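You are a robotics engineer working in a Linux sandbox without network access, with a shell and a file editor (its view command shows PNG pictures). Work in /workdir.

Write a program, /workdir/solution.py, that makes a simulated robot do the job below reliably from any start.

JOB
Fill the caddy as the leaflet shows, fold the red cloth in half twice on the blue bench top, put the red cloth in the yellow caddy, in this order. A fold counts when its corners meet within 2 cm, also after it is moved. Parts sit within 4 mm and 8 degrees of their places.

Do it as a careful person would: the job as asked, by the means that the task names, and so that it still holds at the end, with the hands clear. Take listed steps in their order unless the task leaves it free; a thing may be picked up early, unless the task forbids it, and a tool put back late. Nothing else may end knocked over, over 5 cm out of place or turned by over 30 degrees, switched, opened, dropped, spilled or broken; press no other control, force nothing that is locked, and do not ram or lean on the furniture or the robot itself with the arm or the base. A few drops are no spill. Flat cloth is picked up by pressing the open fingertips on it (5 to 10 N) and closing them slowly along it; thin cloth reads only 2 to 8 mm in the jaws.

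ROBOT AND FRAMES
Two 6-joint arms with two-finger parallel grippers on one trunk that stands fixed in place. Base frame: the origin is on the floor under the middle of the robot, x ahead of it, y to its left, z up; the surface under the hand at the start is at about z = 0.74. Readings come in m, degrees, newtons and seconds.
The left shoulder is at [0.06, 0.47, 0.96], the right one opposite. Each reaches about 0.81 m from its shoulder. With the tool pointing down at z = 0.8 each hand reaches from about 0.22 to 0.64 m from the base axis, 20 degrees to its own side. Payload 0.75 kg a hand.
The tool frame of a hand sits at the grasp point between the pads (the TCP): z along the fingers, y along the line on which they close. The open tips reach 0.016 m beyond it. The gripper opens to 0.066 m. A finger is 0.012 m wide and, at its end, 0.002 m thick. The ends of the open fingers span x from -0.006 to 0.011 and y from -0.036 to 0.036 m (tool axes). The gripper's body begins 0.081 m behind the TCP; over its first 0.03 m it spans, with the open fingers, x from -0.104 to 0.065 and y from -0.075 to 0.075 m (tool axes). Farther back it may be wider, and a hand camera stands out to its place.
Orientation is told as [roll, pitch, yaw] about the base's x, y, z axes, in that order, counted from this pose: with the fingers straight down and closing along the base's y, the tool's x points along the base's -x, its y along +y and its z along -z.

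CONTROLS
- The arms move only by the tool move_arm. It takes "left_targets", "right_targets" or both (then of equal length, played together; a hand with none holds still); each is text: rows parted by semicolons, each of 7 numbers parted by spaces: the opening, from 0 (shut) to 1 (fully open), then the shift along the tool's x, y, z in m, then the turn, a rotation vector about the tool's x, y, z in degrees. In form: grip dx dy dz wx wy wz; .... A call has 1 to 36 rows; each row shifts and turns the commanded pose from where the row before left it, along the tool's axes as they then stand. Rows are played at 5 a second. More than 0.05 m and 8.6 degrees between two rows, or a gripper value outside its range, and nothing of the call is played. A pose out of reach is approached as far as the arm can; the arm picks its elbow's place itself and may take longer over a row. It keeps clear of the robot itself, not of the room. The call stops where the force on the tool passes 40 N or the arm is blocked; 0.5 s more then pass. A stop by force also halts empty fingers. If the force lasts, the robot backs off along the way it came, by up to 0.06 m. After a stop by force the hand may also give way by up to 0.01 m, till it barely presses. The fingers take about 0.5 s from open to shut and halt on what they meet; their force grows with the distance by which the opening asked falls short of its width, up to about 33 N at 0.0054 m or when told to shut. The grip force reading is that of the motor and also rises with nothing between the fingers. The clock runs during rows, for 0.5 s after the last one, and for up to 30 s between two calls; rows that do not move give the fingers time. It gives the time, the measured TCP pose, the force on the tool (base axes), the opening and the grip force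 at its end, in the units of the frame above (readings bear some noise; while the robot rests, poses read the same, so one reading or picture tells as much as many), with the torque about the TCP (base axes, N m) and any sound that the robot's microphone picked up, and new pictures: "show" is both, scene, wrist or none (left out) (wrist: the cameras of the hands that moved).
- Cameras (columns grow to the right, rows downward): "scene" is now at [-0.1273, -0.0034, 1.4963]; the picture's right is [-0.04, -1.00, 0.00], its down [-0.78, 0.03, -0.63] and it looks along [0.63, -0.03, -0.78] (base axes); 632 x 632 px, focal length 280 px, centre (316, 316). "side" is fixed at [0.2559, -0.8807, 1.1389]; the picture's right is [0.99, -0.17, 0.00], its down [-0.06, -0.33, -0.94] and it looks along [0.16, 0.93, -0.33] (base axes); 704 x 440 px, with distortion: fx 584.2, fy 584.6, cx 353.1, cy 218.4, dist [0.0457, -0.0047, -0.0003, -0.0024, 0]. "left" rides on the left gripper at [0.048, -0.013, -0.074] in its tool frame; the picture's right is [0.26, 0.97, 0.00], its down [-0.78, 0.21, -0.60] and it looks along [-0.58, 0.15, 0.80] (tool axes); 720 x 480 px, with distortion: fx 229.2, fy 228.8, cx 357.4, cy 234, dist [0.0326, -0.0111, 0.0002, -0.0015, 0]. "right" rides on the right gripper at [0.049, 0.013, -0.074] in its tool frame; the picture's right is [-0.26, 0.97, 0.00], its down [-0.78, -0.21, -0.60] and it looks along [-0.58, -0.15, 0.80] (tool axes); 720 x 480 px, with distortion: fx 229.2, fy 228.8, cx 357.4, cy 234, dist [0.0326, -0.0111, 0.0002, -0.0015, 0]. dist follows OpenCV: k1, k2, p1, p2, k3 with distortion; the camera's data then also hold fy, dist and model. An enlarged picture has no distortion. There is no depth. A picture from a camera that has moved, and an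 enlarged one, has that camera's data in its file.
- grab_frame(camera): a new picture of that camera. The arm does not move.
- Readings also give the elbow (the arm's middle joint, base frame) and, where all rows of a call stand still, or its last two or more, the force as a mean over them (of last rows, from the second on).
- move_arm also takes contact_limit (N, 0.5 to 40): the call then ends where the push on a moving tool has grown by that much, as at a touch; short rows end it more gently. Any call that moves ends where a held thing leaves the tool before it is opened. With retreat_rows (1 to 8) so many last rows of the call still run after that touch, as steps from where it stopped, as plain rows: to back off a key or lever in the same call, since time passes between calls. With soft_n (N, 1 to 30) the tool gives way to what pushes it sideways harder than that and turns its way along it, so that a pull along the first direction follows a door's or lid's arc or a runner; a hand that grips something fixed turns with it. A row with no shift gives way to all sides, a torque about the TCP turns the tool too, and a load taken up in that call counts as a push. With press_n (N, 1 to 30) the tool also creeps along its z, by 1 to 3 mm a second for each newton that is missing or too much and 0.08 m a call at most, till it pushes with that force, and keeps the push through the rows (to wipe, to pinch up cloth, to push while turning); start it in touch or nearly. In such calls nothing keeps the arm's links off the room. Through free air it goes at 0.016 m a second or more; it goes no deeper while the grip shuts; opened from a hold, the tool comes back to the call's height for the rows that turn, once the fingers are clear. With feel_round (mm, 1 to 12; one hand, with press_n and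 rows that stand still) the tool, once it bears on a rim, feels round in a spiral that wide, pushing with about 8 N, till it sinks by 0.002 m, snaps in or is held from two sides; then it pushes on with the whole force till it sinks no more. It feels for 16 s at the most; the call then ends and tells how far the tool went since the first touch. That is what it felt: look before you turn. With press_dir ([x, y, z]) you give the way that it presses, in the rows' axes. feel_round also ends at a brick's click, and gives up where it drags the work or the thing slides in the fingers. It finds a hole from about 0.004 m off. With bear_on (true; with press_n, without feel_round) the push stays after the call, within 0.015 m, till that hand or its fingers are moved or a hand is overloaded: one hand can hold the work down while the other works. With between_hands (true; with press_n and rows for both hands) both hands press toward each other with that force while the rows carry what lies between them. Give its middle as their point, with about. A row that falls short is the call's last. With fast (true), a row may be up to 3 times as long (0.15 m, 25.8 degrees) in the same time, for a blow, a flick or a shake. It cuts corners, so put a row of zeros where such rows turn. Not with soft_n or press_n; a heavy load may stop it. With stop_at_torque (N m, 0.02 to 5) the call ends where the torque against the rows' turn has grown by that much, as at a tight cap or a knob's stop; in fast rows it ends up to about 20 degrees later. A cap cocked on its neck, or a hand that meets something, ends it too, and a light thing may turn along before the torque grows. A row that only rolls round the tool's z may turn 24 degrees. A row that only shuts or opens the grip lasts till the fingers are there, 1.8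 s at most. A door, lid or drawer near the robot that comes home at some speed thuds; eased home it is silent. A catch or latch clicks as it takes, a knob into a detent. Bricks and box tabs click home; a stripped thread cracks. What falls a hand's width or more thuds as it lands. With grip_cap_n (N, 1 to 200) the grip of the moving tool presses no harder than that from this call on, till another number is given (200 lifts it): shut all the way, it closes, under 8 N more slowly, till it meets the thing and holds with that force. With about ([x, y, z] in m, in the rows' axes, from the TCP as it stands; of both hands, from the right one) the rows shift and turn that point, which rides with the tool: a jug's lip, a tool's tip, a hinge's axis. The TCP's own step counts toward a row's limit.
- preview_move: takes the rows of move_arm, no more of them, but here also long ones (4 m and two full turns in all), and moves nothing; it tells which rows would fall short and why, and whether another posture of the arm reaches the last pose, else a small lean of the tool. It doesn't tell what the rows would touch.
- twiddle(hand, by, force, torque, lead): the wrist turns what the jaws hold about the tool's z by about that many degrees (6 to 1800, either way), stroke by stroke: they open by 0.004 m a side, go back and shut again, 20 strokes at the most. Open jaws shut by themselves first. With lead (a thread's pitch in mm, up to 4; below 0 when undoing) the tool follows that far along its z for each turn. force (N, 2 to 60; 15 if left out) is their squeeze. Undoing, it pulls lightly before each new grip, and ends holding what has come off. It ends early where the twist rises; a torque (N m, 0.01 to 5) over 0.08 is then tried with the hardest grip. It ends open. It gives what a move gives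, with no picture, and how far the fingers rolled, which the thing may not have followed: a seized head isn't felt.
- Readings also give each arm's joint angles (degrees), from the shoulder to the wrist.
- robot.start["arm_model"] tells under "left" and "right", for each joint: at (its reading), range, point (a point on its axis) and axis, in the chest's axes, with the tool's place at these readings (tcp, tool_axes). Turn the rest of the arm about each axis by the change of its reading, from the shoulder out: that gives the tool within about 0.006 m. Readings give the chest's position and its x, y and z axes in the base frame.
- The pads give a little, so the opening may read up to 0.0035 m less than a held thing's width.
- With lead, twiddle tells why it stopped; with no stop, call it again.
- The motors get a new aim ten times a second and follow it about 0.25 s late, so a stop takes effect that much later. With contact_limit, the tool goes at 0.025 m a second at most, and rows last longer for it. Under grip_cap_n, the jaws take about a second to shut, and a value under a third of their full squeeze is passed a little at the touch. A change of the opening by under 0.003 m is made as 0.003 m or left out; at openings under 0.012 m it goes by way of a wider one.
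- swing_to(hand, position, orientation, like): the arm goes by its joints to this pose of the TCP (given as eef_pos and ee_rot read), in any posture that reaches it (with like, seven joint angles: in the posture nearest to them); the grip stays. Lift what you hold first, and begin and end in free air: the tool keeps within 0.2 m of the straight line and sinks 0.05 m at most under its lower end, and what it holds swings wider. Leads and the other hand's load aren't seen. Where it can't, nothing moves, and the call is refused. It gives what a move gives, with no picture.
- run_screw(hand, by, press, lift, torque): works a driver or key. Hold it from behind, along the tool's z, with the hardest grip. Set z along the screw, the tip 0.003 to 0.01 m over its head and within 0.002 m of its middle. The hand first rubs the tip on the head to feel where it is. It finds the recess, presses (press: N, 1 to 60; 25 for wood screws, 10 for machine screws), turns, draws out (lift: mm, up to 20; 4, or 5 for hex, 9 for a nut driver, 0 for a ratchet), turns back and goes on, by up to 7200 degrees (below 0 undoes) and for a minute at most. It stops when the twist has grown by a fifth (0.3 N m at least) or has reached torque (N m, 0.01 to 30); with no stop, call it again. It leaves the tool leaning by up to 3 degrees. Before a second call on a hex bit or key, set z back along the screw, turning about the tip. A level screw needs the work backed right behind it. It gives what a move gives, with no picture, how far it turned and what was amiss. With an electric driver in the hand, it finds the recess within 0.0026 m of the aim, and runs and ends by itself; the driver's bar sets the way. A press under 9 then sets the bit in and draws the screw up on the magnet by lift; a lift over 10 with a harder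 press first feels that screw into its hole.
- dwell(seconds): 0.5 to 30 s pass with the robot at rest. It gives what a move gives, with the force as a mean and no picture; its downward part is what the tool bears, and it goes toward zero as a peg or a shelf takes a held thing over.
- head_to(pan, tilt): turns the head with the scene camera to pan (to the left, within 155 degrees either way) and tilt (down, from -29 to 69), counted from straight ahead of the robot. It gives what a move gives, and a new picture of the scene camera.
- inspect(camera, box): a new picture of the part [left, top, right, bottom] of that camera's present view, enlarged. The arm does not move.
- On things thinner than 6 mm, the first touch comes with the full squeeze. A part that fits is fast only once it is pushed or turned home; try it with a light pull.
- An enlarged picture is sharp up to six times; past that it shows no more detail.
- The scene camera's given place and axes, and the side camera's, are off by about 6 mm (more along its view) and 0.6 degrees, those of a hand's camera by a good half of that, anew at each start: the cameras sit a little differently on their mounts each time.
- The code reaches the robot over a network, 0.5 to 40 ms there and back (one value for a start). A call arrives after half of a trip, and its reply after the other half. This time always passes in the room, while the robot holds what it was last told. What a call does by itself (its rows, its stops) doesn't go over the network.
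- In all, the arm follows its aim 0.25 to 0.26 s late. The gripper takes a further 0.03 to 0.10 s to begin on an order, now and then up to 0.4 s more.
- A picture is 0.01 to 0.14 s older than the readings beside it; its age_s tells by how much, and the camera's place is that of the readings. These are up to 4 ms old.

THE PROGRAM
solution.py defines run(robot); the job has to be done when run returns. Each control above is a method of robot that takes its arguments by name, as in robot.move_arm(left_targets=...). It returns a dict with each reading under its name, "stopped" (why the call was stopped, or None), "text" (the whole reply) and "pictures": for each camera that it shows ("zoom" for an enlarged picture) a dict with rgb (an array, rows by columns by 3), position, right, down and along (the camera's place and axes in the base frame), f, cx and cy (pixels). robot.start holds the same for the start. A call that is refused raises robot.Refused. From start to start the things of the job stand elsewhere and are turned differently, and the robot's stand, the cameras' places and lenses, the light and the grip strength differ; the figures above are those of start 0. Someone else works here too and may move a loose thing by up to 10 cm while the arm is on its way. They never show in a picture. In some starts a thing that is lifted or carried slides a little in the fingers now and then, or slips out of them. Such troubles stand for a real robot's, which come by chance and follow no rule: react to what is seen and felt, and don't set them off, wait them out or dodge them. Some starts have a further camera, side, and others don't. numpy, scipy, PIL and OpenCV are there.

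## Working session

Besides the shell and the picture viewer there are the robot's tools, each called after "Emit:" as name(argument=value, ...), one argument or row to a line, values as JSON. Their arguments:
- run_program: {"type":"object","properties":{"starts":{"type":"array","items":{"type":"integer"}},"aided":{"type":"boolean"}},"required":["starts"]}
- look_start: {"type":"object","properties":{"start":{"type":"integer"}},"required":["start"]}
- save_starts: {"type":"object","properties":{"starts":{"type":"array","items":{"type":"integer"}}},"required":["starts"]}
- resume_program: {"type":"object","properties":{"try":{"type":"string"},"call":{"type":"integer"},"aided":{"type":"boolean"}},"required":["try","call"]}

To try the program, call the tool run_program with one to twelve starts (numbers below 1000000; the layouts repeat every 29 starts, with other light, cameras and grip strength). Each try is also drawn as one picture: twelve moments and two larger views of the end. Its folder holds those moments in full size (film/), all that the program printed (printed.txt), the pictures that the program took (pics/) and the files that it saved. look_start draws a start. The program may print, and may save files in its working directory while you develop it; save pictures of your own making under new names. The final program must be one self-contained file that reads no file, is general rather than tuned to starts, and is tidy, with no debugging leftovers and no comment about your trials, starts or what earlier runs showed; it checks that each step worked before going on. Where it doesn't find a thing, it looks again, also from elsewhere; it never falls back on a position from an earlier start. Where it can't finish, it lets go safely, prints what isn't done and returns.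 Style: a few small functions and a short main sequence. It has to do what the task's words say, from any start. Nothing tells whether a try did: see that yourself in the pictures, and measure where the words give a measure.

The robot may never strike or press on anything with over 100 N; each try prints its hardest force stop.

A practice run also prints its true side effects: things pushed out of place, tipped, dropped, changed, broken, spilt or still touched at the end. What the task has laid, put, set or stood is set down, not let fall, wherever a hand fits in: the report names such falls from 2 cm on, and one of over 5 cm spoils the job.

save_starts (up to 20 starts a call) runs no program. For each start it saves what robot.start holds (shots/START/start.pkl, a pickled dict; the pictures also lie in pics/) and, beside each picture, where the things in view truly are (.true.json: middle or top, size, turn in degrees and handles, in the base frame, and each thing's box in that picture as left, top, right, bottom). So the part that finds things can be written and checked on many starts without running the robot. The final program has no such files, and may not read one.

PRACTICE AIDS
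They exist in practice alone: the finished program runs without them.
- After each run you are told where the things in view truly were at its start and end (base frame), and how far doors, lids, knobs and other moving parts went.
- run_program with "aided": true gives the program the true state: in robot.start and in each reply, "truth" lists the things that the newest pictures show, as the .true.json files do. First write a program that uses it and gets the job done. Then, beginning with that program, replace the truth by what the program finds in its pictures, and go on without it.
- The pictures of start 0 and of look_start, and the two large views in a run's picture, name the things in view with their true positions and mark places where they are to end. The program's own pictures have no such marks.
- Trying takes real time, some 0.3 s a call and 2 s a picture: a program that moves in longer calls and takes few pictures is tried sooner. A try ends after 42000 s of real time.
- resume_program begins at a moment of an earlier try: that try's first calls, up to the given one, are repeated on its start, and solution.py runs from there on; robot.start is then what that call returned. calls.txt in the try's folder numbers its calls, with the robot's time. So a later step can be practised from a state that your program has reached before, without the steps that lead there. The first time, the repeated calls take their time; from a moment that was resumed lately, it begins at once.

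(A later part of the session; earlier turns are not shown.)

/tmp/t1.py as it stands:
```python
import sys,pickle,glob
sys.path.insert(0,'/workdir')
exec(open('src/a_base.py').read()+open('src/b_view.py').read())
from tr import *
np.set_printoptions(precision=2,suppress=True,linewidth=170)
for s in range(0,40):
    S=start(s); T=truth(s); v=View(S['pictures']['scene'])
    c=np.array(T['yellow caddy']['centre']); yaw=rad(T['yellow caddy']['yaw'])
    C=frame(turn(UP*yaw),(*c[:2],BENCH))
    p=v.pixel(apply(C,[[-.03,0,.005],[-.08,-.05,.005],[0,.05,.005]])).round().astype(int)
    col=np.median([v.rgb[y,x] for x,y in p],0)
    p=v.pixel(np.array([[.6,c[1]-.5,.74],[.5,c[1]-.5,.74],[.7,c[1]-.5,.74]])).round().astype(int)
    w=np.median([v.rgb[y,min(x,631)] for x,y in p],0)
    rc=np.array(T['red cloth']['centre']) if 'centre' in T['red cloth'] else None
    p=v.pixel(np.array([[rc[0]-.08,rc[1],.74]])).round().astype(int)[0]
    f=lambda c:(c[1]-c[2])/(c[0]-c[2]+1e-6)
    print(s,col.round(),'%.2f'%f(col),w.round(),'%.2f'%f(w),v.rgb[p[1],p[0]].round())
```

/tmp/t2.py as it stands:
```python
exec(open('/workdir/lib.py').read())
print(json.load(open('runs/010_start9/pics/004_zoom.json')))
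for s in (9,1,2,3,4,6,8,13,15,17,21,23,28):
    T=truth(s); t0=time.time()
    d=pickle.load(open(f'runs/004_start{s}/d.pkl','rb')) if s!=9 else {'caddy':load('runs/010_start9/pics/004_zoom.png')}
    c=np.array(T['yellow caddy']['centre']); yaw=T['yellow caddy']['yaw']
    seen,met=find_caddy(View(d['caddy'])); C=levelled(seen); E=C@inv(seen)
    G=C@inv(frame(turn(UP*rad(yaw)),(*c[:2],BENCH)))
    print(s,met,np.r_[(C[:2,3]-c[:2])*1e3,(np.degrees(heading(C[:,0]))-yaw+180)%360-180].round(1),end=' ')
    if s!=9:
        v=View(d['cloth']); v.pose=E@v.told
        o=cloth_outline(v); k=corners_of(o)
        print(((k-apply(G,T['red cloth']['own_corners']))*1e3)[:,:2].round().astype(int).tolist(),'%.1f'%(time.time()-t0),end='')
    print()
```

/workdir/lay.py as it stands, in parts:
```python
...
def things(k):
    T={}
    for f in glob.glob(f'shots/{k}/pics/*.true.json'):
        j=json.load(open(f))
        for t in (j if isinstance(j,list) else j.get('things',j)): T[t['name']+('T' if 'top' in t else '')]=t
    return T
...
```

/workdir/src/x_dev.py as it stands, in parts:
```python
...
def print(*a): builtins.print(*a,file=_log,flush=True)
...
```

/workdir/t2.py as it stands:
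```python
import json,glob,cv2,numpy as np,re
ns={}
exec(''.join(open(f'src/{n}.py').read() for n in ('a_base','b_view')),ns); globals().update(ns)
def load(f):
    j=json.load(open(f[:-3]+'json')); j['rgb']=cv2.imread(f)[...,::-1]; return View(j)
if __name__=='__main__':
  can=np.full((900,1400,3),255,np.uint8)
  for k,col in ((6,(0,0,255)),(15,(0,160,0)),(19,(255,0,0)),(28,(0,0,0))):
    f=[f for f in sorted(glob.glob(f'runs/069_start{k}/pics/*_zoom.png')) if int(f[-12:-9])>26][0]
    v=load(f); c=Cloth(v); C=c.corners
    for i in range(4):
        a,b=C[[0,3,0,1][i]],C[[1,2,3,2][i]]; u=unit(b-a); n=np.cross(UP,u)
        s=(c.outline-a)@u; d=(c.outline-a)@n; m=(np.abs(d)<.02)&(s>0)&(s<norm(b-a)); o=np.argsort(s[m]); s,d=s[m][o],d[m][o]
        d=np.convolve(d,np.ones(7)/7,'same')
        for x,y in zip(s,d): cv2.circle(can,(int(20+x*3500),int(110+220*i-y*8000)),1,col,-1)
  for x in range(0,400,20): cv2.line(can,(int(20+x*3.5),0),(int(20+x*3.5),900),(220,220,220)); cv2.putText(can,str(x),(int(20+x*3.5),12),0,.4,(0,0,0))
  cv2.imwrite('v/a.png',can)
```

```bash
cd /workdir && cat src/e_haul.py src/x_dev.py src/x_dev2.py src/g2.py src/r4.py src/e11.py; cat c1.sh c2.sh m7.py
```

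```text
# ---------------------------------------------------------------- sliding the caddy

BERTH = on_bench((0.4, -0.16))      # where the left hand reaches the caddy's bay, clear of the parts
PIVOT = frame(origin=(0.06, 0, 0))  # the filled caddy turns most readily about this point
WALL_GRIPS = np.array([             # in the caddy's frame; none leans over the parts
    tip_pose((x, y, 0.013 + 0.008 * np.sin(tilt)), yaw, tilt)
    for xs, ys, yaws, tilts in [([-0.128], (-0.08, 0, 0.06), (90, -90), (0, 15, 30)),
                                ((-0.085, -0.04), (-0.122, 0.122), [0], (0, 15, 30)),
                                ([-0.04], (-0.122, 0.122), [180], [0]), ([-0.08], (-0.122, 0.122), [180], (0, 15))]
    for x, y, yaw, tilt in itertools.product(xs, ys, rad(yaws), rad(tilts))])


def find_clutter(cell):
    """Points of the bench that something other than the filled caddy covers."""
    view = overview(cell)
    covered = np.float32(colours(view) != "bench")
    own = [caddy_corners(cell.caddy, 0.008), *(corners_round(part, seat(cell.caddy, part), 0.005) for part in PARTS)]
    for points in own:
        cv2.fillConvexPoly(covered, cv2.convexHull(view.pixel(points).astype(np.int32)), 0)
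    points = np.array(list(itertools.product(np.arange(0.18, 0.76, 0.01), np.arange(-0.8, 0.3, 0.01), [BENCH])))
    return points[sample(cv2.blur(covered, (5, 5)), view.pixel(points)[None])[0] > 0.6]


def routes(start, goal):
    """Ways for the caddy, as poses a short step apart: its pivot goes by a third place, and it turns on the way."""
    (first, last), yaw = ((pose @ PIVOT)[:2, 3] for pose in (start, goal)), heading(start[:, 0])
    spin = heading((inv(start) @ goal)[:, 0])
    places = [first, last, *itertools.product((0.42, 0.46, 0.5), (min(first[1], last[1]) - 0.04, (first[1] + last[1]) / 2))]
    spins = [spin] if abs(spin) < rad(140) else [spin, spin - 2 * np.pi * np.sign(spin)]
    for spin, via, share in itertools.product(spins, places, (0, 0.5, 1)):
        stops, steps = np.array([[*first, yaw], [*via, yaw + spin * share], [*last, yaw + spin]]), []
        for a, b in itertools.pairwise(stops):
            steps += list(np.linspace(a, b, int(np.ceil(norm((b - a) / [0.02, 0.02, rad(7)]))), endpoint=False))
        yield np.array([on_bench(step, step[2]) @ inv(PIVOT) for step in steps + [stops[-1]]])


def grip_costs(arm, route):
    """For each step of a route and each wall grip: how hard it wrings the fingers; inf where the arm can't follow."""
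    hands = route[:, None] @ WALL_GRIPS
    points, wrists = hands[..., :3, 3], hands[..., :3, 3] - WRIST * hands[..., :3, 2]
    stretch, outward = norm(wrists - arm.shoulder, axis=-1), unit((wrists - arm.shoulder)[..., :2])
    lean, spin = ((hands[..., :2, 2] * outward).sum(-1), np.cross(hands[..., :3, 1], UP)[..., :2])
    fine = ((0.22 + 0.5 * lean < stretch) & (stretch < 0.575) & ((spin * outward).sum(-1) > np.cos(rad(150)))
            & (np.minimum(points, (points + wrists) / 2)[..., 0] > 0.29))
    weights = apply_each(route, np.array([[[0.04, 0, 0]]]))[0, :, 0]
    shifts, turns = np.diff(weights, axis=0), np.diff(np.unwrap([heading(pose[:, 0]) for pose in route]))
    lengths = np.hypot(norm(shifts, axis=1), 0.1 * turns)[:, None]
    torques = 0.1 ** 2 * turns[:, None] + np.cross(weights[1:, None] - points[1:], shifts[:, None])[..., 2]
    return np.where(fine[1:] & fine[:-1], lengths * (1 + np.abs(lean[1:]) + (torques / lengths / 0.08) ** 4), np.inf)


def plan_haul(arm, route, clutter):
    """The cost of a route with its best grips, the first of these, and the part of the route that it serves."""
    totals, lasts = np.zeros(len(WALL_GRIPS)), np.zeros(len(WALL_GRIPS), int)
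    for costs in grip_costs(arm, route)[::-1]:
        change = totals > totals.min() + 0.5
        totals, lasts = costs + np.where(change, totals.min() + 0.5, totals), np.where(change, 1, lasts + 1)
    swept = (np.abs(apply_each(inv(route), clutter[None])[0, ..., :2]) < 0.145).all(-1).any(0)
    return totals.min() + 0.05 * swept.sum(), WALL_GRIPS[totals.argmin()], route[:lasts[totals.argmin()] + 1]


def haul(cell, goal, clutter):
    """Slide the caddy to a pose by its wall."""
    arm = cell.right
    for _ in range(7):
        if norm(gap(cell.caddy, goal) / np.repeat([0.02, rad(10)], 3)) < 1:
            return
        cost, grip, route = min((plan_haul(arm, route, clutter) for route in routes(cell.caddy, goal)), key=lambda plan: plan[0])
        print('haul',round(cost,2),len(route),grip[:3,3],np.degrees([heading(grip[:,1])-np.pi/2,np.arccos(-grip[2,2])]).round(),route[-1][:2,3],round(np.degrees(heading(route[-1][:,0])))) #DEV
        if cost == np.inf:
            break
        try:
            slide_by_wall(arm, route @ grip)
        except Trouble as trouble:
            print(f"{trouble}; trying again")
        arm.jaws(0.2, 0.3)
        arm.move(arm.raised(arm.hand(), 0.04), arm.raised(arm.hand(), 0.15), step=0.02)
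        survey(cell)
        caddy_truth(cell,route[-1]) #DEV
    raise Trouble("the caddy doesn't slide to its place")


def slide_by_wall(arm, hands):
    """Pinch the caddy's wall with the first of these poses and go through the others."""
    arm.swing(arm.raised(hands[0], 0.16))
    arm.jaws(0.3)
    before = arm.hand()
    if arm.sight() is None or norm(gap(before, arm.hand())[:3]) > 0.02:
        raise Trouble("the caddy isn't where it was")
    arm.move(arm.raised(hands[0], 0.04))
    arm.settle(arm.raised(hands[0], 0.025), 0.003)
    arm.move(hands[0], step=0.01)
    arm.jaws(0, 0, grip_cap_n=200)
    say(arm,'wall',hands[0]) #DEV
    if not 0.002 < arm.reading("finger_gap") < 0.009:
        raise Trouble("the fingers missed the caddy's wall")
    arm.move(*hands[1:], hands[-1])
    say(arm,'hauled',hands[-1]) #DEV


import pickle
np.set_printoptions(precision=3,suppress=True,linewidth=170)
TRUTH={}
import builtins
_log=open('log.txt','w')
def print(*a): builtins.print(*a,file=_log,flush=True)
_call=Cell.call
def _note(r):
    for t in r.get('truth') or []: TRUTH[t['name']+('T' if 'top' in t else '')]=t
def _spy(self,control,**a):
    r=_call(self,control,**a); _note(r)
    if r.get('stopped'): print('STOP',r['time_s'],r['stopped'])
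    extra=[l for l in r['text'].split('\n') if not l.startswith(('left_','right_','time_s','chest','head pan','truth','left joints','right joints','stopped','stops so')) and l.strip()]
    if extra and control in ('move_arm','swing_to'): print('TEXT',r.get('time_s'),' | '.join(extra)[:260])
    return r
Cell.call=_spy
U=np.repeat([1e3,57.3],3)
TAB=np.array([[0.455, -0.2, 0.384, 0.258], [0.51, -0.227, 0.398, 0.266], [0.509, -0.284, 0.399, 0.239], [0.534, -0.249, 0.385, 0.236], [0.44, -0.045, 0.404, 0.432], [0.511, -0.257, 0.401, 0.272], [0.56, -0.494, 0.455, 0.02], [0.455, -0.35, 0.384, 0.06], [0.557, -0.21, 0.459, 0.298], [0.496, -0.358, 0.41, 0.104], [0.455, -0.2, 0.41, 0.204], [0.471, -0.299, 0.384, 0.208], [0.474, -0.45, 0.415, 0.072], [0.505, -0.15, 0.447, 0.284], [0.455, -0.3, 0.387, 0.146], [0.487, -0.394, 0.405, 0.165], [0.507, -0.344, 0.383, 0.118], [0.455, -0.2, 0.415, 0.232], [0.51, -0.259, 0.407, 0.264], [0.481, -0.324, 0.418, 0.088], [0.539, -0.256, 0.397, 0.171], [0.447, -0.406, 0.377, 0.079], [0.526, -0.317, 0.388, 0.114], [0.48, -0.354, 0.385, 0.134], [0.483, -0.216, 0.386, 0.219], [0.455, -0.2, 0.403, 0.221], [0.473, -0.22, 0.414, 0.266], [0.488, -0.237, 0.413, 0.227], [0.565, -0.34, 0.419, 0.154]])
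def layout():
    return int(np.argmin(norm(TAB-[*TRUTH['yellow caddy']['centre'][:2],*TRUTH['red cloth']['centre'][:2]],axis=1)))
def say(arm,tag='',goal=None):
    H=arm.hand()
    print(tag,arm.side[0],'t',arm.cell.reply['time_s'],H[:3,3],'' if goal is None else (gap(goal,H)*U).round(1),'F',arm.reading('force'),'gap',arm.reading('finger_gap'),arm.reading('gripper_force'))
def to_scene(cell):
    t=TRUTH['yellow caddy']; return cell.caddy@inv(frame(turn(UP*rad(t['yaw'])),(*t['centre'][:2],BENCH)))
def cloth_old(cell,tag='',pic=True):
    if not hasattr(cell,'cbox'):
        m=np.array(TRUTH['red cloth']['centre']); cell.cbox=m+np.array([[-.2,.25,0],[.2,-.25,0],[.2,.25,.12],[-.2,-.25,0]])
    if pic: cell.scene(cell.cbox)
    t=TRUTH['red cloth']; c=apply(cell.G,t['own_corners'])
    print(tag,'cloth',(c-[0,0,.74]).__mul__(1000).round().astype(int).tolist(),t['top_z'],t.get('lies_open')); return c

def guarded(f):
    def run(robot):
        try: f(robot)
        except Exception:
            import traceback; print(traceback.format_exc()[-700:])
    return run
N={'purple':'purple capped bottle','blue':'blue capped bottle','green':'green capped bottle','red':'red capped bottle','spirit':'small spirit bottle','thermometer':'thermometer case','marker':'black labelling marker'}
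D=[]
def keep(tag,v,arm,part,**more):
    D.append(dict(tag=tag,k=part.name,rgb=cv2.imencode('.png',v.rgb.astype(np.uint8))[1],pose=v.pose,focal=v.focal,centre=v.centre,dist=v.dist,hand=arm.hand(),truth=dict(TRUTH.get(N[part.name],{})),caddy=arm.cell.caddy,**more))
    pickle.dump(D[-1],open('d.pkl','ab'))
def err(cell,part,pose):
    t=TRUTH.get(N[part.name])
    if not t: return ''
    return ((apply(pose,UP*part.height/2)-apply(cell.G,t['centre']))*1e3).round(1),round((np.degrees(heading(pose[:,0])-heading(cell.G[:,0]))-t['yaw']+90+180)%360-180),t['tilt']
def again(robot):
    """pop the next queued experiment and rebuild the cell of its try"""
    import os,types
    jobs=eval(open('/workdir/queue.txt').read())
    here=np.array(robot.start['left_joint angles']); t=robot.start['time_s']
    for i,(name,kw) in enumerate(jobs):
        if not any(abs(float(l.split()[1])-t)<.11 and 'swing_to' in l for l in open(f'/workdir/runs/{name}/calls.txt') if l[0].isdigit()): continue
        try: os.close(os.open(f'/workdir/q/{i}',os.O_CREAT|os.O_EXCL)); break
        except FileExistsError: pass
    print('JOB',i,name,kw)
    cell=Cell(types.SimpleNamespace(start=pickle.load(open(f"/workdir/shots/{name.split('start')[1]}/start.pkl",'rb')))); cell.robot,cell.reply=robot,robot.start
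    s=pickle.load(open(f"/workdir/runs/{kw.pop('state',name)}/{kw.pop('file','state')}.pkl","rb")); cell.caddy,cell.G,cell.scene_error=s['caddy'],s['G'],s['se']
    for a,e in zip(cell.arms,s['errors']): a.errors,a.doubt,a.aim,a.leaning=e; a.grip=.45
    cell.lenses['scene']=View(cell.call('head_to',pan=s.get('pan',0),tilt=50)['pictures']['scene'])
    return cell,kw
V=dict(off=.0035,tilt=6,most=41,skip=0,tab=.024,gx=.06,ex=.004,ey=0)
def own(cell): return apply(cell.G, TRUTH['red cloth']['own_corners'])
def spread(c): return int(round(1e3*max(norm(a-b) for a in c for b in c)))
def mm(x): return (np.array(x)*1e3).round().astype(int).tolist()
def cloth_truth(cell,tag,seen=None,pic=False,F=None):
    if not TRUTH: return
    if pic:
        m=apply(cell.G,TRUTH['red cloth']['centre']); t=cell.left.tip(); m=(m+t)/2 if t[2]<1.06 else m; m[2]=.8; cell.scene(m+np.array([[-.15,.25,-.06],[.15,-.25,0],[.15,.2,.14],[-.15,-.25,-.06]]))
    c=own(cell); t=TRUTH['red cloth']
    print('C',tag,cell.reply['time_s'],mm(c[0]-[0,0,BENCH]),'rel',mm(c[1:]-c[0]),'S',spread(c),'pairs',spread(c[[0,3]]),spread(c[[1,2]]),t['top_z'],t['lies_open'],
      '' if F is None else ('inF',mm(apply(inv(F),c)[:,:2].mean(0)),mm(apply(inv(F),apply(cell.G,t['corners']))[:,:2])))
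    if seen is not None: print('  seen',mm((seen.corners-apply(cell.G,t['corners'])[[np.argmin(norm(apply(cell.G,t['corners'])-k,axis=1)) for k in seen.corners]])[:,:2]),'box-own',mm((seen.corner(0)-c[0])[:2]),mm((seen.corner(1)-c[1])[:2]),'size',mm([seen.depth,seen.width]),round(np.degrees(heading(seen.ahead))))
def intool(arm):
    if TRUTH: print('  tool',mm(apply(inv(arm.hand()@TIP),own(arm.cell))),arm.reading('finger_gap'),arm.reading('gripper_force'))
def caddy_truth(cell,pose):
    if not TRUTH: return
    t=TRUTH['yellow caddyT']; T=cell.G@frame(turn(UP*rad(t['yaw'])),(*t['top'][:2],BENCH))@frame(origin=(.028,0,0))
    print('caddy',T[:2,3],t['yaw'],'off plan',(gap(pose,T)*U).round()[[0,1,5]],'seen',(gap(T,cell.caddy)*U).round()[[0,1,5]],[np.r_[e[0][:2],e[1]].round().astype(int).tolist() for p in PARTS for e in [err(cell,p,seat(T,p))] if e])
def begin(robot,arms=(0,1)):
    cell=Cell(robot); _note(robot.start); k=layout(); survey(cell); cell.G=to_scene(cell)
    for i in arms: calibrate(cell.arms[i]); cell.arms[i].park()
    return cell,k
def save(cell,name='state'): pickle.dump(dict(errors=[(a.errors,a.doubt,a.aim,a.leaning) for a in cell.arms],caddy=cell.caddy,G=cell.G,se=cell.scene_error,pan=round(cell.reply['head pan, tilt'][0]/10)*10),open(name+'.pkl','wb'))
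def start_no(robot):
    import glob
    for f in glob.glob('/workdir/shots/*/start.pkl'):
        s=pickle.load(open(f,'rb'))
        if s['left_joint angles']==robot.start['left_joint angles'] and np.allclose(s['pictures']['scene']['position'],robot.start['pictures']['scene']['position'],atol=1e-5): return int(f.split('/')[-2])
    return -1
def inF(cell,tag,F,pic=False):
    if not TRUTH: return
    if pic: cell.scene(apply(F,[[-.18,.03,0],[.05,-.42,0],[.05,.03,.2],[-.18,-.42,0]]))
    c=apply(inv(F),own(cell)); print('F',tag,mm(c[[0,3,1,2]]),'d',mm((c[[0,3]].mean(0)-c[[1,2]].mean(0))[:2]),'S',spread(c),cell.left.reading('finger_gap'))
def ab(cell,poses):
    if not TRUTH: return
    cell.view=cell.scene(box_round(cell.cloth.outline,.04)); c=own(cell); out=[]
    for arm,n,f in ((cell.left,0,3),(cell.right,1,2)):
        u=unit(c[f]-c[n]); t=arm.tip(); out.append(np.array([(t-c[n])@u,(c[f]-t)@u]))
    return np.array(out)
def pack(v): return dict(rgb=cv2.imencode('.png',v.rgb.astype(np.uint8))[1],pose=v.pose,focal=v.focal,centre=v.centre,dist=v.dist)
def pinch_note(cell,poses,A):
    if not TRUTH: return
    C=ab(cell,poses)
    print('Q',*[f"| t{np.degrees(np.arccos(-poses[a][2,2])):.0f} {mm(A[i,0]-A[i,1])} {mm(A[i]-C[i])} ={mm(C[i,0]-C[i,1])} g{a.reading('finger_gap')*1e4:.0f}" for i,a in enumerate(poses)])
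    pickle.dump(dict(before=pack(cell.cloth.view),after=pack(cell.view),tips=[a.tip() for a in poses],own=own(cell),A=A,C=C,gaps=[a.reading('finger_gap') for a in poses]),open('pinch.pkl','ab'))
@guarded
def run(robot):
    cell,k=begin(robot); V['bench']=1
    V.update({12:dict(tilt=16),16:dict(tilt=22),23:dict(tilt=16)}.get(k,{})); print(k,V)
    first_fold(cell); see_cloth(cell); save(cell)
    second_fold(cell); see_cloth(cell); save(cell,'state2')
    turn_cloth(cell); lay_in(cell)
@guarded
def run(robot):
    cell,kw=again(robot)
    for a in cell.arms: a.grip=1
    globals()[kw.pop('f')](cell,**kw)
@guarded
def run(robot):
    cell=Cell(robot); _note(robot.start); survey(cell)
    if TRUTH: cell.G=to_scene(cell)
    for a in cell.arms: calibrate(a); a.park()
    fill(cell)
#!/bin/bash
# c1.sh run 'starts' regex width
for k in $2; do echo "== $k"; grep -E "$3" /workdir/runs/$1_start$k/log.txt | uniq | sed "s/, /,/g; s/  */ /g; s/\],\[/ /g; s/[][]//g" | cut -c1-${4:-100}; done
#!/bin/bash
# c2.sh 'runs' regex width
for r in $1; do for d in /workdir/runs/${r}_*; do echo "== $(basename $d)"; grep -E "$2" $d/log.txt | uniq | sed "s/, /,/g; s/  */ /g; s/\],\[/ /g; s/[][]//g" | cut -c1-${3:-100}; done; done
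import sys,glob,cv2,numpy as np
# m7.py size last kinds run... : the last pictures of these kinds, one row per try
h,n=int(sys.argv[1]),int(sys.argv[2]); rows=[]
for r in sys.argv[4:]:
  for d in sorted(glob.glob(f'runs/{r}*') if '_' not in r else [f'runs/{r}']):
    fs=[f for f in sorted(glob.glob(d+'/pics/*.png')) if f.split('_')[-1][:-4] in sys.argv[3].split(',')][-n:]; row=[]
    for f in fs:
        im=cv2.imread(f)
        if im.shape[1]>im.shape[0]: im=im[40:340,210:510]
        im=cv2.resize(im,(h,h),interpolation=cv2.INTER_AREA); t=d[5:].replace('start','')+':'+f.split('/')[-1][:3]
        cv2.putText(im,t,(3,14),0,0.4,(0,0,0),3); cv2.putText(im,t,(3,14),0,0.4,(0,255,255),1); row.append(im)
    rows.append(np.hstack(row+[np.zeros((h,h,3),np.uint8)]*(n-len(row))))
k=max(1,1900//(h*n)) if len(rows)>4 else 1; rows+=[rows[0]*0]*(-len(rows)%k)
cv2.imwrite('v/a.png',np.vstack([np.hstack(rows[i:i+k]) for i in range(0,len(rows),k)]))
```

```bash
cd /workdir && for k in 6 16 22; do echo "== $k"; grep -vE "^(calib|Q|press|  seen)" runs/084_start$k/log.txt | sed "s/, /,/g; s/  */ /g; s/\],\[/ /g; s/[][]//g" | cut -c1-150 | tail -32; done
```

```text
== 6
F mid -18,-348,78 -24,-354,53 -10,-379,1 -5,-390,2 d -14,33 S 87 0.0024
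laid l t 120.5 0.408 0.189 0.766  0.1 -0.1 -0.8 0.1 -0. 0.1 F -13.1,15.5,4.2 gap 0.0024 28.3
F laid -12,-387,28 -8,-382,18 -10,-379,1 -5,-390,2 d -3,0 S 28 0.0024
 tool -44,-8,-28 -46,-22,-3 -51,-28,-11 -48,-12,-17 0.0024 28.3
F fold2 -16,-389,5 -11,-383,4 -12,-377,1 -7,-387,3 d -4,-4 S 13 0.0267
C see 128.4 445,175,5 rel 4,12,-4 9,2,-2 5,6,-1 S 13 pairs 8 11 0.78 0.27 
C see 129.5 445,175,5 rel 4,12,-4 9,2,-2 5,6,-1 S 13 pairs 8 11 0.78 0.27 
sight left 49 130  1.5 -1.2 -4.5 0. -0.2 0. 
slid l t 143.4 0.425 0.272 0.76   4.7 2.4 -1.4 0.3 0. 0.7 F 2.6,1.0,11.7 gap 0.0655 0.1
C see 148.4 351,358,5 rel -5,-12,-4 -11,-2,-2 -5,-6,-1 S 14 pairs 8 12 0.776 0.27 
edge 0.533  2.6 -208. 5.7 0.188
F edge 8,-2,5 3,-8,4 2,-14,1 -3,-3,3 d 6,4 S 14 0.0657
sight left 61 124 -1.4 -0.4 8.5 0. 0.1 0.2
slid l t 161.2 0.424 0.498 0.759  4.3 -3.4 -0.1 -0.4 -0.8 0.  F -10.5,-3.1,6.5 gap 0.0657 0.1
C see 166.3 346,565,4 rel -6,-14,-11 -11,-5,-12 -5,-6,-1 S 19 pairs 8 10 0.776 0.27 
edge 0.533 -5.3 1. -0.1 0.188
F edge 6,-3,4 1,-9,3 0,-17,-7 -5,-8,-8 d 6,7 S 19 0.0657
sight left 55 113  2.9 2.8 -0.1 0.2 0. 0.2
STOP 175.2 stopped in row 1 (left hand): the force on the tool passed its limit at 40 N (the readings are from after the stop); the commanded pose is 
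e
 self.move(goal)
 ~~~~~~~~~^^^^^^
 File "solution.py",line 599,in move
 return self.cell.move({self: goals},**options)
 ~~~~~~~~~~~~~~^^^^^^^^^^^^^^^^^^^^^^^^^^
 File "solution.py",line 792,in move
 return self.play({arm: (aim,arm.grip) for aim in arm.aims(path) for arm,path in paths.items()},**options)
 ~~~~~~~~~^^^^^^^^^^^^^^^^^^^^^^^^^^^^^^^^^^^^^^^^^^^^^^^^^^^^^^^^^^^^^^^^^^^^^^^^^^^^^^^^^^^^^^^^^^^^^^
 File "solution.py",line 776,in play
 raise Trouble(stop)
<run_path>.Trouble: stopped in row 1 (left hand): the force on the tool passed its limit at 40 N (the readings are from after the stop); the commanded

== 16
F apex -21,-191,189 -13,-188,184 -26,-375,1 -7,-384,1 d 0,190 S 270 0.0024
drift 0,0,0 0.383
F mid -25,-358,81 -16,-359,73 -26,-375,1 -7,-384,1 d -4,21 S 86 0.0024
laid l t 145.3 0.39 0.284 0.766 -0. 0.9 -0.9 0.3 0.1 -0.2 F 3.6,-4.3,2.9 gap 0.0024 28.0
F laid -21,-395,35 -12,-398,26 -26,-375,1 -8,-384,1 d 1,-17 S 40 0.0024
 tool -35,-11,-41 -30,-22,-3 -48,-28,-9 -44,-20,-37 0.0024 28.0
F fold2 -21,-400,4 -13,-401,3 -29,-371,1 -10,-381,1 d 3,-24 S 34 0.0262
C see 153.2 422,253,4 rel -8,29,-3 11,19,-3 8,-1,-1 S 34 pairs 8 21 0.77 0.28 
C see 154.3 422,253,4 rel -8,29,-3 11,19,-3 8,-1,-1 S 34 pairs 8 21 0.77 0.28 
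sight left 60 115  6.9 -9.5 -8.9 -0.4 -0.5 -0.3
slid l t 168.4 0.422 0.358 0.759  1.8 -0.4 -2.1 0. -0.1 0.8 F -0.3,-1.1,9.7 gap 0.0658 0.0
C see 173.3 339,459,4 rel 11,-27,-3 -9,-20,-3 -9,1,-2 S 34 pairs 9 21 0.77 0.29 
edge 0.62  -0.2 -193. 1.4 0.193
F edge 7,-2,4 -2,-1,2 18,-29,1 -2,-22,1 d -5,24 S 34 0.0661
sight left 49 124 -4.6 7.9 11.3 0.2 0.1 0.4
slid l t 183.4 0.419 0.586 0.76  -1.4 -1.9 1.3 -0.2 0.2 -0.6 F -7.9,-6.0,10.7 gap 0.0661 0.0
C see 188.7 334,649,2 rel 11,-26,-1 -9,-19,-1 -8,1,-1 S 33 pairs 8 21 0.768 0.28 
edge 0.621 -4.9 -3. 0.8 0.193
F edge 6,-3,2 -2,-2,1 16,-29,1 -4,-22,1 d -5,23 S 33 0.0661
sight left 58 112 -0.4 -5.8 -6.1 0.1 0.7 0. 
under l t 197.9 0.368 0.626 0.749 -1. 4.1 -0.1 0.7 -0.3 0.2 F -5.3,27.1,-4.4 gap 0.0661 0.4
STOP 199.0 stopped in row 3 (left hand): the force on the tool passed its limit at 48 N (the readings are from after the stop); the commanded pose is 
 line 1459,in lay_in
 take_by_faces(arm,cloth,packet @ tip_pose((0.03,-0.024,0),rad(45),0,-rad(45)),packet:3,:3 @ along(rad(160)) * 0.055)
 ~~~~~~~~~~~~~^^^^^^^^^^^^^^^^^^^^^^^^^^^^^^^^^^^^^^^^^^^^^^^^^^^^^^^^^^^^^^^^^^^^^^^^^^^^^^^^^^^^^^^^^^^^^^^^^^^^^^^^^^^^^^^^^^
 File "solution.py",line 1416,in take_by_faces
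 arm.cell.play({arm: list(zip(aims,openings / 0.066))})
 ~~~~~~~~~~~~~^^^^^^^^^^^^^^^^^^^^^^^^^^^^^^^^^^^^^^^^^^
 File "solution.py",line 776,in play
 raise Trouble(stop)
<run_path>.Trouble: stopped in row 3 (left hand): the force on the tool passed its limit at 48 N (the readings are from after the stop); the commanded

== 22
switch  1. 3.3 0.4 -0.1 -0.1 0.1
F apex -23,-181,178 -17,-187,171 -2,-384,1 0,-394,2 d -19,205 S 277 0.0022
drift 0,0,0 0.389
F mid -18,-345,84 -22,-357,54 -2,-384,1 0,-394,2 d -19,38 S 97 0.0022
laid l t 150.5 0.401 0.288 0.767  1.2 -1.1 0.1 0. -0.1 -0.1 F -0.6,2.0,-6.1 gap 0.0022 30.2
F laid -14,-385,33 -10,-384,20 -2,-384,1 -1,-395,2 d -10,5 S 35 0.0022
 tool -41,-1,-26 -53,-23,-2 -54,-30,-11 -45,-10,-16 0.0022 30.2
F fold2 -15,-395,9 -9,-388,4 -2,-384,1 -1,-395,2 d -11,-2 S 19 0.0261
C see 158.3 439,271,9 rel 13,11,-8 14,0,-7 6,7,-5 S 19 pairs 10 11 0.776 0.27 
C see 159.5 439,271,9 rel 13,11,-8 14,0,-7 6,7,-5 S 19 pairs 10 11 0.776 0.27 
sight left 44 110 -2.5 1.6 -4.8 0.1 0.2 -0.1
slid l t 173.1 0.421 0.37 0.759  1. 0.9 -1.7 -0.4 0.3 0.8 F 0.9,-1.2,12.3 gap 0.0658 0.0
C see 177.9 364,460,9 rel -13,-12,-8 -16,-2,-7 -6,-8,-4 S 19 pairs 11 10 0.776 0.27 
edge 0.632  7.1 -202. 5.4 0.189
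F edge 19,-6,9 12,-13,5 5,-17,1 3,-6,2 d 12,2 S 19 0.066
sight left 50 111  1.1 0.6 7.1 -0. -0.1 0.2
slid l t 187.8 0.422 0.599 0.759  1.7 -0.7 0.2 -0.1 0. 0.3 F -6.5,-5.8,12.4 gap 0.066 0.1
C see 193.1 348,657,6 rel -10,-11,-10 -12,-2,-13 -2,-6,-3 S 18 pairs 7 10 0.779 0.27 
edge 0.633 -12.3 -4. 1.7 0.189
F edge 13,-7,6 11,-13,3 3,-18,-4 1,-9,-7 d 10,3 S 18 0.066
sight left 46 101  0.2 -1. -1.7 0.1 0.1 -0. 
under l t 199.0 0.375 0.635 0.748 -0.3 1.2 -1. 0. 0.1 0.1 F -4.5,-5.4,5.2 gap 0.066 0.0
shut l t 203.3 0.361 0.644 0.759 -1.4 -2. 0.2 -1. 0. 0.5 F 3.8,5.2,-2.9 gap 0.0042 30.0
C shut 203.3 358,646,37 rel -10,-9,-8 -8,-1,-2 1,-1,-6 S 16 pairs 6 10 0.777 0.24 
 tool -1,-10,-31 12,-3,-26 5,-5,-33 -1,-7,-26 0.0042 30.0
C hang 207.5 454,523,260 rel -12,-7,-7 -9,-1,-1 -1,0,-6 S 16 pairs 6 9 1.0 0.13 
 tool 1,-11,-32 15,-4,-28 8,-5,-34 2,-7,-27 0.004 30.0
C over 214.5 442,104,249 rel -12,-7,-7 -9,-1,-1 -1,0,-6 S 16 pairs 6 9 0.989 0.12 ('inF',114,-153 206,-132 158,-70 25,-227 37,-237)
TEXT 218.9 left hand out of reach,approached as far as the arm can: row 18 (row 18: the arm can't take that pose from this posture; short by 0.005 m a
laid l t 218.9 0.363 0.217 0.793  11.7 -14.2 25.5 0. -0.6 -0.  F 1.2,-1.2,4.3 gap 0.004 29.9
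C laid 218.9 359,215,70 rel -11,-7,-6 -9,-1,0 0,0,-5 S 14 pairs 5 9 0.81 0.25 ('inF',32,-42 150,-172 136,4 28,-41 0,-194)
C in 225.8 332,237,8 rel -15,-3,-7 -10,6,-7 0,-1,-2 S 17 pairs 2 10 0.769 0.27 ('inF',3,-17 151,-174 138,4 0,-12 0,-195)
```

```bash
cd /workdir && for d in runs/083_* runs/084_*; do echo -n "${d:5} "; grep -E "^Q" $d/log.txt | sed "s/, /,/g; s/[][]//g" | tr '\n' ' '; grep -E "^C see" $d/log.txt | sed -n 2p | grep -oE "pairs [0-9]+ [0-9]+" ; echo; done | grep -v '^$' | cut -c1-220; cat t25.py | head -30
```

```text
083_start12 Q | t6 -13 19,28 =-4 g26 | t30 -10 18,22 =-6 g22 Q | t6 -20 13,24 =-9 g26 | t30 -11 16,20 =-7 g22 Q | t6 -20 14,25 =-9 g26 | t30 -14 15,23 =-6 g22 Q | t6 -22 9,24 =-7 g26 | t30 -14 14,22 =-7 g22 Q | t6 -13 15
083_start14 Q | t6 5 20,20 =5 g23 | t10 -8 16,21 =-2 g20 Q | t6 -40 17,24 =-33 g33 | t8 2 19,18 =0 g23 pairs 294 299
083_start15 Q | t6 -16 17,26 =-7 g26 | t6 -19 15,22 =-11 g22 Q | t6 -8 17,19 =-6 g26 | t6 -12 18,20 =-10 g26 pairs 294 299
083_start16 Q | t6 6 20,23 =9 g21 | t22 -2 16,21 =2 g24 Q | t6 5 16,19 =8 g24 | t22 1 16,20 =5 g24 pairs 290 296
083_start19 Q | t6 -3 20,22 =0 g26 | t6 -8 17,24 =-1 g21 Q | t6 -7 19,26 =0 g26 | t6 -11 13,22 =-2 g26 pairs 296 290
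083_start21 Q | t6 -4 18,22 =-1 g26 | t30 -1 17,22 =4 g22 Q | t6 -10 13,27 =5 g26 | t30 0 18,20 =1 g22 pairs 289 294
083_start22 Q | t6 -7 22,27 =-2 g25 | t6 -9 21,21 =-9 g25 Q | t6 -15 15,25 =-5 g24 | t6 -9 18,19 =-8 g24 pairs 292 294
083_start23 Q | t6 -14 17,25 =-5 g26 | t22 -23 6,17 =-11 g0 Q | t6 -19 14,21 =-11 g26 | t22 -31 35,37 =-30 g26 pairs 294 286
083_start28 Q | t6 11 29,19 =1 g26 | t10 -9 11,28 =8 g20 Q | t6 3 12,15 =6 g26 | t14 -3 16,17 =-2 g24 pairs 294 299
083_start6 Q | t6 -1 24,23 =-2 g25 | t6 -1 21,21 =-1 g25 Q | t6 -2 19,20 =-1 g25 | t6 -4 18,20 =-1 g25 pairs 293 292
084_start12 Q | t6 -11 18,27 =-2 g26 | t16 -8 19,20 =-6 g26 pairs 16 12
084_start16 Q | t6 9 21,20 =8 g24 | t22 -9 46,25 =-29 g24 pairs 13 22
084_start19 Q | t6 -5 18,26 =2 g26 | t6 -5 15,24 =3 g23 pairs 13 12
084_start21 Q | t6 -5 45,29 =-22 g22 | t6 -7 17,24 =0 g22 pairs 142 22
084_start22 Q | t6 -10 19,26 =-3 g24 | t6 -7 22,20 =-9 g25 pairs 11 10
084_start23 Q | t6 -19 19,24 =-14 g26 | t16 -22 15,31 =-6 g20 pairs 13 12
084_start28 Q | t6 -3 20,24 =2 g26 | t6 4 21,18 =2 g26 pairs 13 11
084_start6 Q | t6 2 23,21 =0 g25 | t6 0 21,19 =-2 g24 pairs 13 11
from t2 import *
import pickle,types
def unpack(d):
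    v=View.__new__(View); v.rgb=cv2.imdecode(d['rgb'],1).astype(np.float32); v.pose=v.told=d['pose']; v.focal,v.centre,v.dist=d['focal'],d['centre'],d['dist']; return v
def items(pat,name='pinch'):
    for f in sorted(glob.glob(f'runs/{pat}/{name}.pkl')):
        h=open(f,'rb')
        while True:
            try: yield f.split('/')[1],pickle.load(h)
            except EOFError: break
if __name__=='__main__':
    ims=[]
    for n,d in items('084_*'):
        v=unpack(d['after']); im=v.rgb[...,::-1].astype(np.uint8).copy()
        for p in v.pixel(np.array(d['tips'])): cv2.circle(im,tuple(int(x) for x in p),3,(0,255,0),-1)
        im=cv2.resize(im,(460,460),interpolation=cv2.INTER_AREA); cv2.putText(im,n,(5,18),0,.6,(0,255,255),2); ims.append(im)
    cv2.imwrite('v/a.png',np.vstack([np.hstack(ims[:4]),np.hstack(ims[4:8])]))
```

```bash
cd /workdir && for d in runs/083_* runs/084_*; do echo "== ${d:5} "; awk '/^C up/{exit} /^(STOP|FIRM|Q|press)/{print}' $d/log.txt | sed "s/, /,/g; s/[][]//g; s/stopped in//; s/the readings.*//" | cut -c1-70 | tr '\n' ';'; echo; done | grep -A1 -E "084_start(16|21|6|28) |083_start(23|28) " | cut -c1-600; grep -n "move_arm" runs/084_start16/calls.txt | sed -n 1,3p | cut -c1-300
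```

```text
== 083_start23 
STOP 57.8  row 8 (right hand): the held thing left the tool; the comma;FIRM (0.0029,5.3);Q | t6 -14 17,25 =-5 g26 | t22 -23 6,17 =-11 g0;STOP 101.2  row 8 (left hand): the held thing left the tool; the comma;FIRM (0.0029,4.2),(0.0029,6.3);Q | t6 -19 14,21 =-11 g26 | t22 -31 35,37 =-30 g26;
== 083_start28 
STOP 83.0  row 8 (left hand): the held thing left the tool; the comman;FIRM (0.0031,2.3);Q | t6 11 29,19 =1 g26 | t10 -9 11,28 =8 g20;STOP 136.6  row 1 (right hand): the held thing left the tool; the comm;FIRM (0.0029,4.0),(0.0029,4.9);Q | t6 3 12,15 =6 g26 | t14 -3 16,17 =-2 g24;
--
== 084_start16 
press l 2,-1,2 2,-1,1;press r -2,0,1 -2,0,0;STOP 52.7  row 4 (right hand): the held thing left the tool; the comma;STOP 54.9  row 5 (right hand): the held thing left the tool; the comma;Q | t6 9 21,20 =8 g24 | t22 -9 46,25 =-29 g24;
--
== 084_start21 
press l 0,-1,2 0,-1,0;press r -2,-1,0 -2,0,0;FIRM (0.0032,4.7),(0.0026,8.0);Q | t6 -5 45,29 =-22 g22 | t6 -7 17,24 =0 g22;
--
== 084_start28 
press l 0,0,1 0,1,0;press r 3,5,6 3,3,0;FIRM (0.0041,5.7);Q | t6 -3 20,24 =2 g26 | t6 4 21,18 =2 g26;
== 084_start6 
press l -1,1,2 0,2,0;press r 2,2,3 2,1,0;FIRM (0.0028,8.1);Q | t6 2 23,21 =0 g25 | t6 0 21,19 =-2 g24;
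26:26 30.2 s move_arm
29:29 33.5 s move_arm
31:31 34.6 s move_arm
```

```bash
cd /workdir && cat lay.py | head -20; cat t2.py | head -20; cat k1.py | head -30; cat t1.py | head -40; python3 -c "
from lay import *
import json
for t in things(0).values() if hasattr(things(0),'values') else things(0): print(json.dumps(t)[:330])"
```

```text
import json,glob,numpy as np,cv2
def things(k):
    T={}
    for f in glob.glob(f'shots/{k}/pics/*.true.json'):
        j=json.load(open(f))
        for t in (j if isinstance(j,list) else j.get('things',j)): T[t['name']+('T' if 'top' in t else '')]=t
    return T
if __name__=='__main__':
  ims=[]
  for k in range(29):
    T=things(k); S=300; im=np.full((int(.75*S),int(1.3*S),3),255,np.uint8)
    px=lambda p:(int((0.55-p[1])*S),int((0.85-p[0])*S))
    def rect(c,sz,yaw,col,fill=-1):
        a=np.radians(yaw); R=np.array([[np.cos(a),-np.sin(a)],[np.sin(a),np.cos(a)]]); P=[px(np.array(c[:2])+R@(np.array(s)*sz[:2])/2) for s in ((1,1),(1,-1),(-1,-1),(-1,1))]
        cv2.fillPoly(im,[np.array(P)],col)
    b=T['blue bench topT']; rect(b['top'],np.array(b['size']),b['yaw'],(240,220,200))
    c=T['yellow caddy']; rect(c['centre'],np.array(c['size']),c['yaw'],(0,100,140)); d=T['yellow caddyT']; rect(d['top'],np.array(d['size']),d['yaw'],(60,220,240))
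    for n in ('pen stand','leaflet'):
        if n in T: rect(T[n]['centre'],np.array(T[n]['size']),T[n]['yaw'],(120,120,120))
    cv2.fillPoly(im,[np.array([px(p) for p in T['red cloth']['own_corners']])],(120,120,240))
import json,glob,cv2,numpy as np,re
ns={}
exec(''.join(open(f'src/{n}.py').read() for n in ('a_base','b_view')),ns); globals().update(ns)
def load(f):
    j=json.load(open(f[:-3]+'json')); j['rgb']=cv2.imread(f)[...,::-1]; return View(j)
if __name__=='__main__':
  can=np.full((900,1400,3),255,np.uint8)
  for k,col in ((6,(0,0,255)),(15,(0,160,0)),(19,(255,0,0)),(28,(0,0,0))):
    f=[f for f in sorted(glob.glob(f'runs/069_start{k}/pics/*_zoom.png')) if int(f[-12:-9])>26][0]
    v=load(f); c=Cloth(v); C=c.corners
    for i in range(4):
        a,b=C[[0,3,0,1][i]],C[[1,2,3,2][i]]; u=unit(b-a); n=np.cross(UP,u)
        s=(c.outline-a)@u; d=(c.outline-a)@n; m=(np.abs(d)<.02)&(s>0)&(s<norm(b-a)); o=np.argsort(s[m]); s,d=s[m][o],d[m][o]
        d=np.convolve(d,np.ones(7)/7,'same')
        for x,y in zip(s,d): cv2.circle(can,(int(20+x*3500),int(110+220*i-y*8000)),1,col,-1)
  for x in range(0,400,20): cv2.line(can,(int(20+x*3.5),0),(int(20+x*3.5),900),(220,220,220)); cv2.putText(can,str(x),(int(20+x*3.5),12),0,.4,(0,0,0))
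  cv2.imwrite('v/a.png',can)
import pickle,types,os
os.chdir('/tmp')
exec(''.join(open(f'/workdir/src/{n}.py').read() for n in 'a_base b_view b_item c_arm d_fill e_haul'.split()))
np.set_printoptions(precision=3,suppress=True,linewidth=170)
cell=Cell(types.SimpleNamespace(start=pickle.load(open('/workdir/shots/23/start.pkl','rb'))))
L,R=cell.arms
def post(a,P):
    try: return np.degrees(a.posture(P)).round().astype(int).tolist(),round(a.stretch(P),2)
    except Trouble as t: return str(t)[:22],round(a.stretch(P),2)
from lay import things
TT=[things(k) for k in range(29)]
exec(open('/workdir/k1.py').read())
import time
for k,T in enumerate(TT):
    c=T['yellow caddy']; home=on_bench(c['centre'],rad(c['yaw'])); b=T['blue bench topT']; s=T.get('pen stand',dict(centre=[.58,b['top'][1]-.09],yaw=90,size=[.09,.044]))
    cl=apply(on_bench(s['centre'],rad(s['yaw'])),list(itertools.product(np.arange(-.5,.51,.01/s['size'][0])*s['size'][0],np.arange(-.5,.51,.01/s['size'][1])*s['size'][1],[0])))
    g=np.array(list(itertools.product(np.arange(0.18, 0.76, 0.01), np.arange(-0.8, 0.3, 0.01), [BENCH]))); cl=np.r_[cl,g[(g[:,0]<b['top'][0]-.35)|(g[:,1]<b['top'][1]-.615)]]
    out=[]; t=time.time()
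    for a,z in ((home,BERTH),(BERTH,home)):
        o=[]
        for i in range(6):
            if norm(gap(a,z)/np.repeat([0.02, rad(10)], 3))<1: break
            cost,grip,route=min((plan_haul(R,r,cl) for r in routes(a,z)),key=lambda p:p[0]); a=route[-1]
            bad=[p for h in route@grip for p in [post(R,h)] if isinstance(p[0],str) or p[0][4]<17]
            sw=(np.abs(apply_each(inv(route), cl[None])[0, ..., :2]) < 0.13).all(-1).any(0).sum()
            o.append(f"{cost:.1f}/{len(route)}"+(f' BAD{bad[0]}' if bad else '')+(f' sw{sw}' if sw else ''))
        out.append(o)
    print(k,c['yaw'],out,round(time.time()-t,1))
{"name": "red capped bottle", "centre": [0.466, -0.406, 0.782], "size": [0.035, 0.035, 0.085], "yaw": 95.0, "tilt": 0, "foot_top_z": [0.74, 0.825]}
{"name": "green capped bottle", "centre": [0.276, -0.023, 0.782], "size": [0.035, 0.035, 0.085], "yaw": 20.0, "tilt": 0, "foot_top_z": [0.74, 0.825], "box": [148, -36, 232, 20]}
{"name": "blue capped bottle", "centre": [0.278, -0.134, 0.782], "size": [0.035, 0.035, 0.085], "yaw": -75.0, "tilt": 0, "foot_top_z": [0.74, 0.825], "box": [21, -34, 114, -1]}
{"name": "purple capped bottle", "centre": [0.255, -0.233, 0.782], "size": [0.035, 0.035, 0.085], "yaw": -173.0, "tilt": 0, "foot_top_z": [0.74, 0.825]}
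{"name": "small spirit bottle", "centre": [0.432, -0.023, 0.785], "size": [0.025, 0.025, 0.089], "yaw": -126.0, "tilt": 0, "foot_top_z": [0.74, 0.829], "box": [196, 136, 242, 174]}
{"name": "thermometer case", "centre": [0.602, 0.0, 0.807], "size": [0.016, 0.016, 0.125], "yaw": -98.0, "tilt": 0, "foot_top_z": [0.745, 0.87], "box": [225, 243, 256, 294]}
{"name": "black labelling marker", "centre": [0.609, 0.048, 0.807], "size": [0.016, 0.016, 0.125], "yaw": -98.0, "tilt": 0, "foot_top_z": [0.745, 0.87], "box": [260, 248, 283, 299]}
{"name": "red cloth", "centre": [0.384, 0.258, 0.741], "corners": [[0.553, 0.086, 0.741], [0.503, 0.464, 0.741], [0.206, 0.435, 0.741], [0.256, 0.056, 0.742]], "top_z": 0.743, "own_corners": [[0.206, 0.435, 0.741], [0.256, 0.056, 0.742], [0.553, 0.086, 0.741], [0.503, 0.464, 0.741]], "lies_open": 1.0, "box": [292, -7, 615, 230]}
{"name": "blue bench top", "top": [0.56, 0.105, 0.74], "size": [1.23, 0.7], "yaw": -90.0}
{"name": "yellow caddy", "top": [0.455, -0.172, 0.745], "size": [0.196, 0.24], "yaw": -90.0}
{"name": "yellow caddy", "centre": [0.455, -0.2, 0.757], "size": [0.26, 0.248, 0.034], "yaw": -90.0, "tilt": 0, "foot_top_z": [0.74, 0.774], "box": [-39, -4, 202, 189]}
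{"name": "pen stand", "centre": [0.606, 0.024, 0.755], "size": [0.09, 0.044, 0.03], "yaw": -98.0, "tilt": 0, "foot_top_z": [0.74, 0.77], "box": [242, 227, 295, 262]}
```

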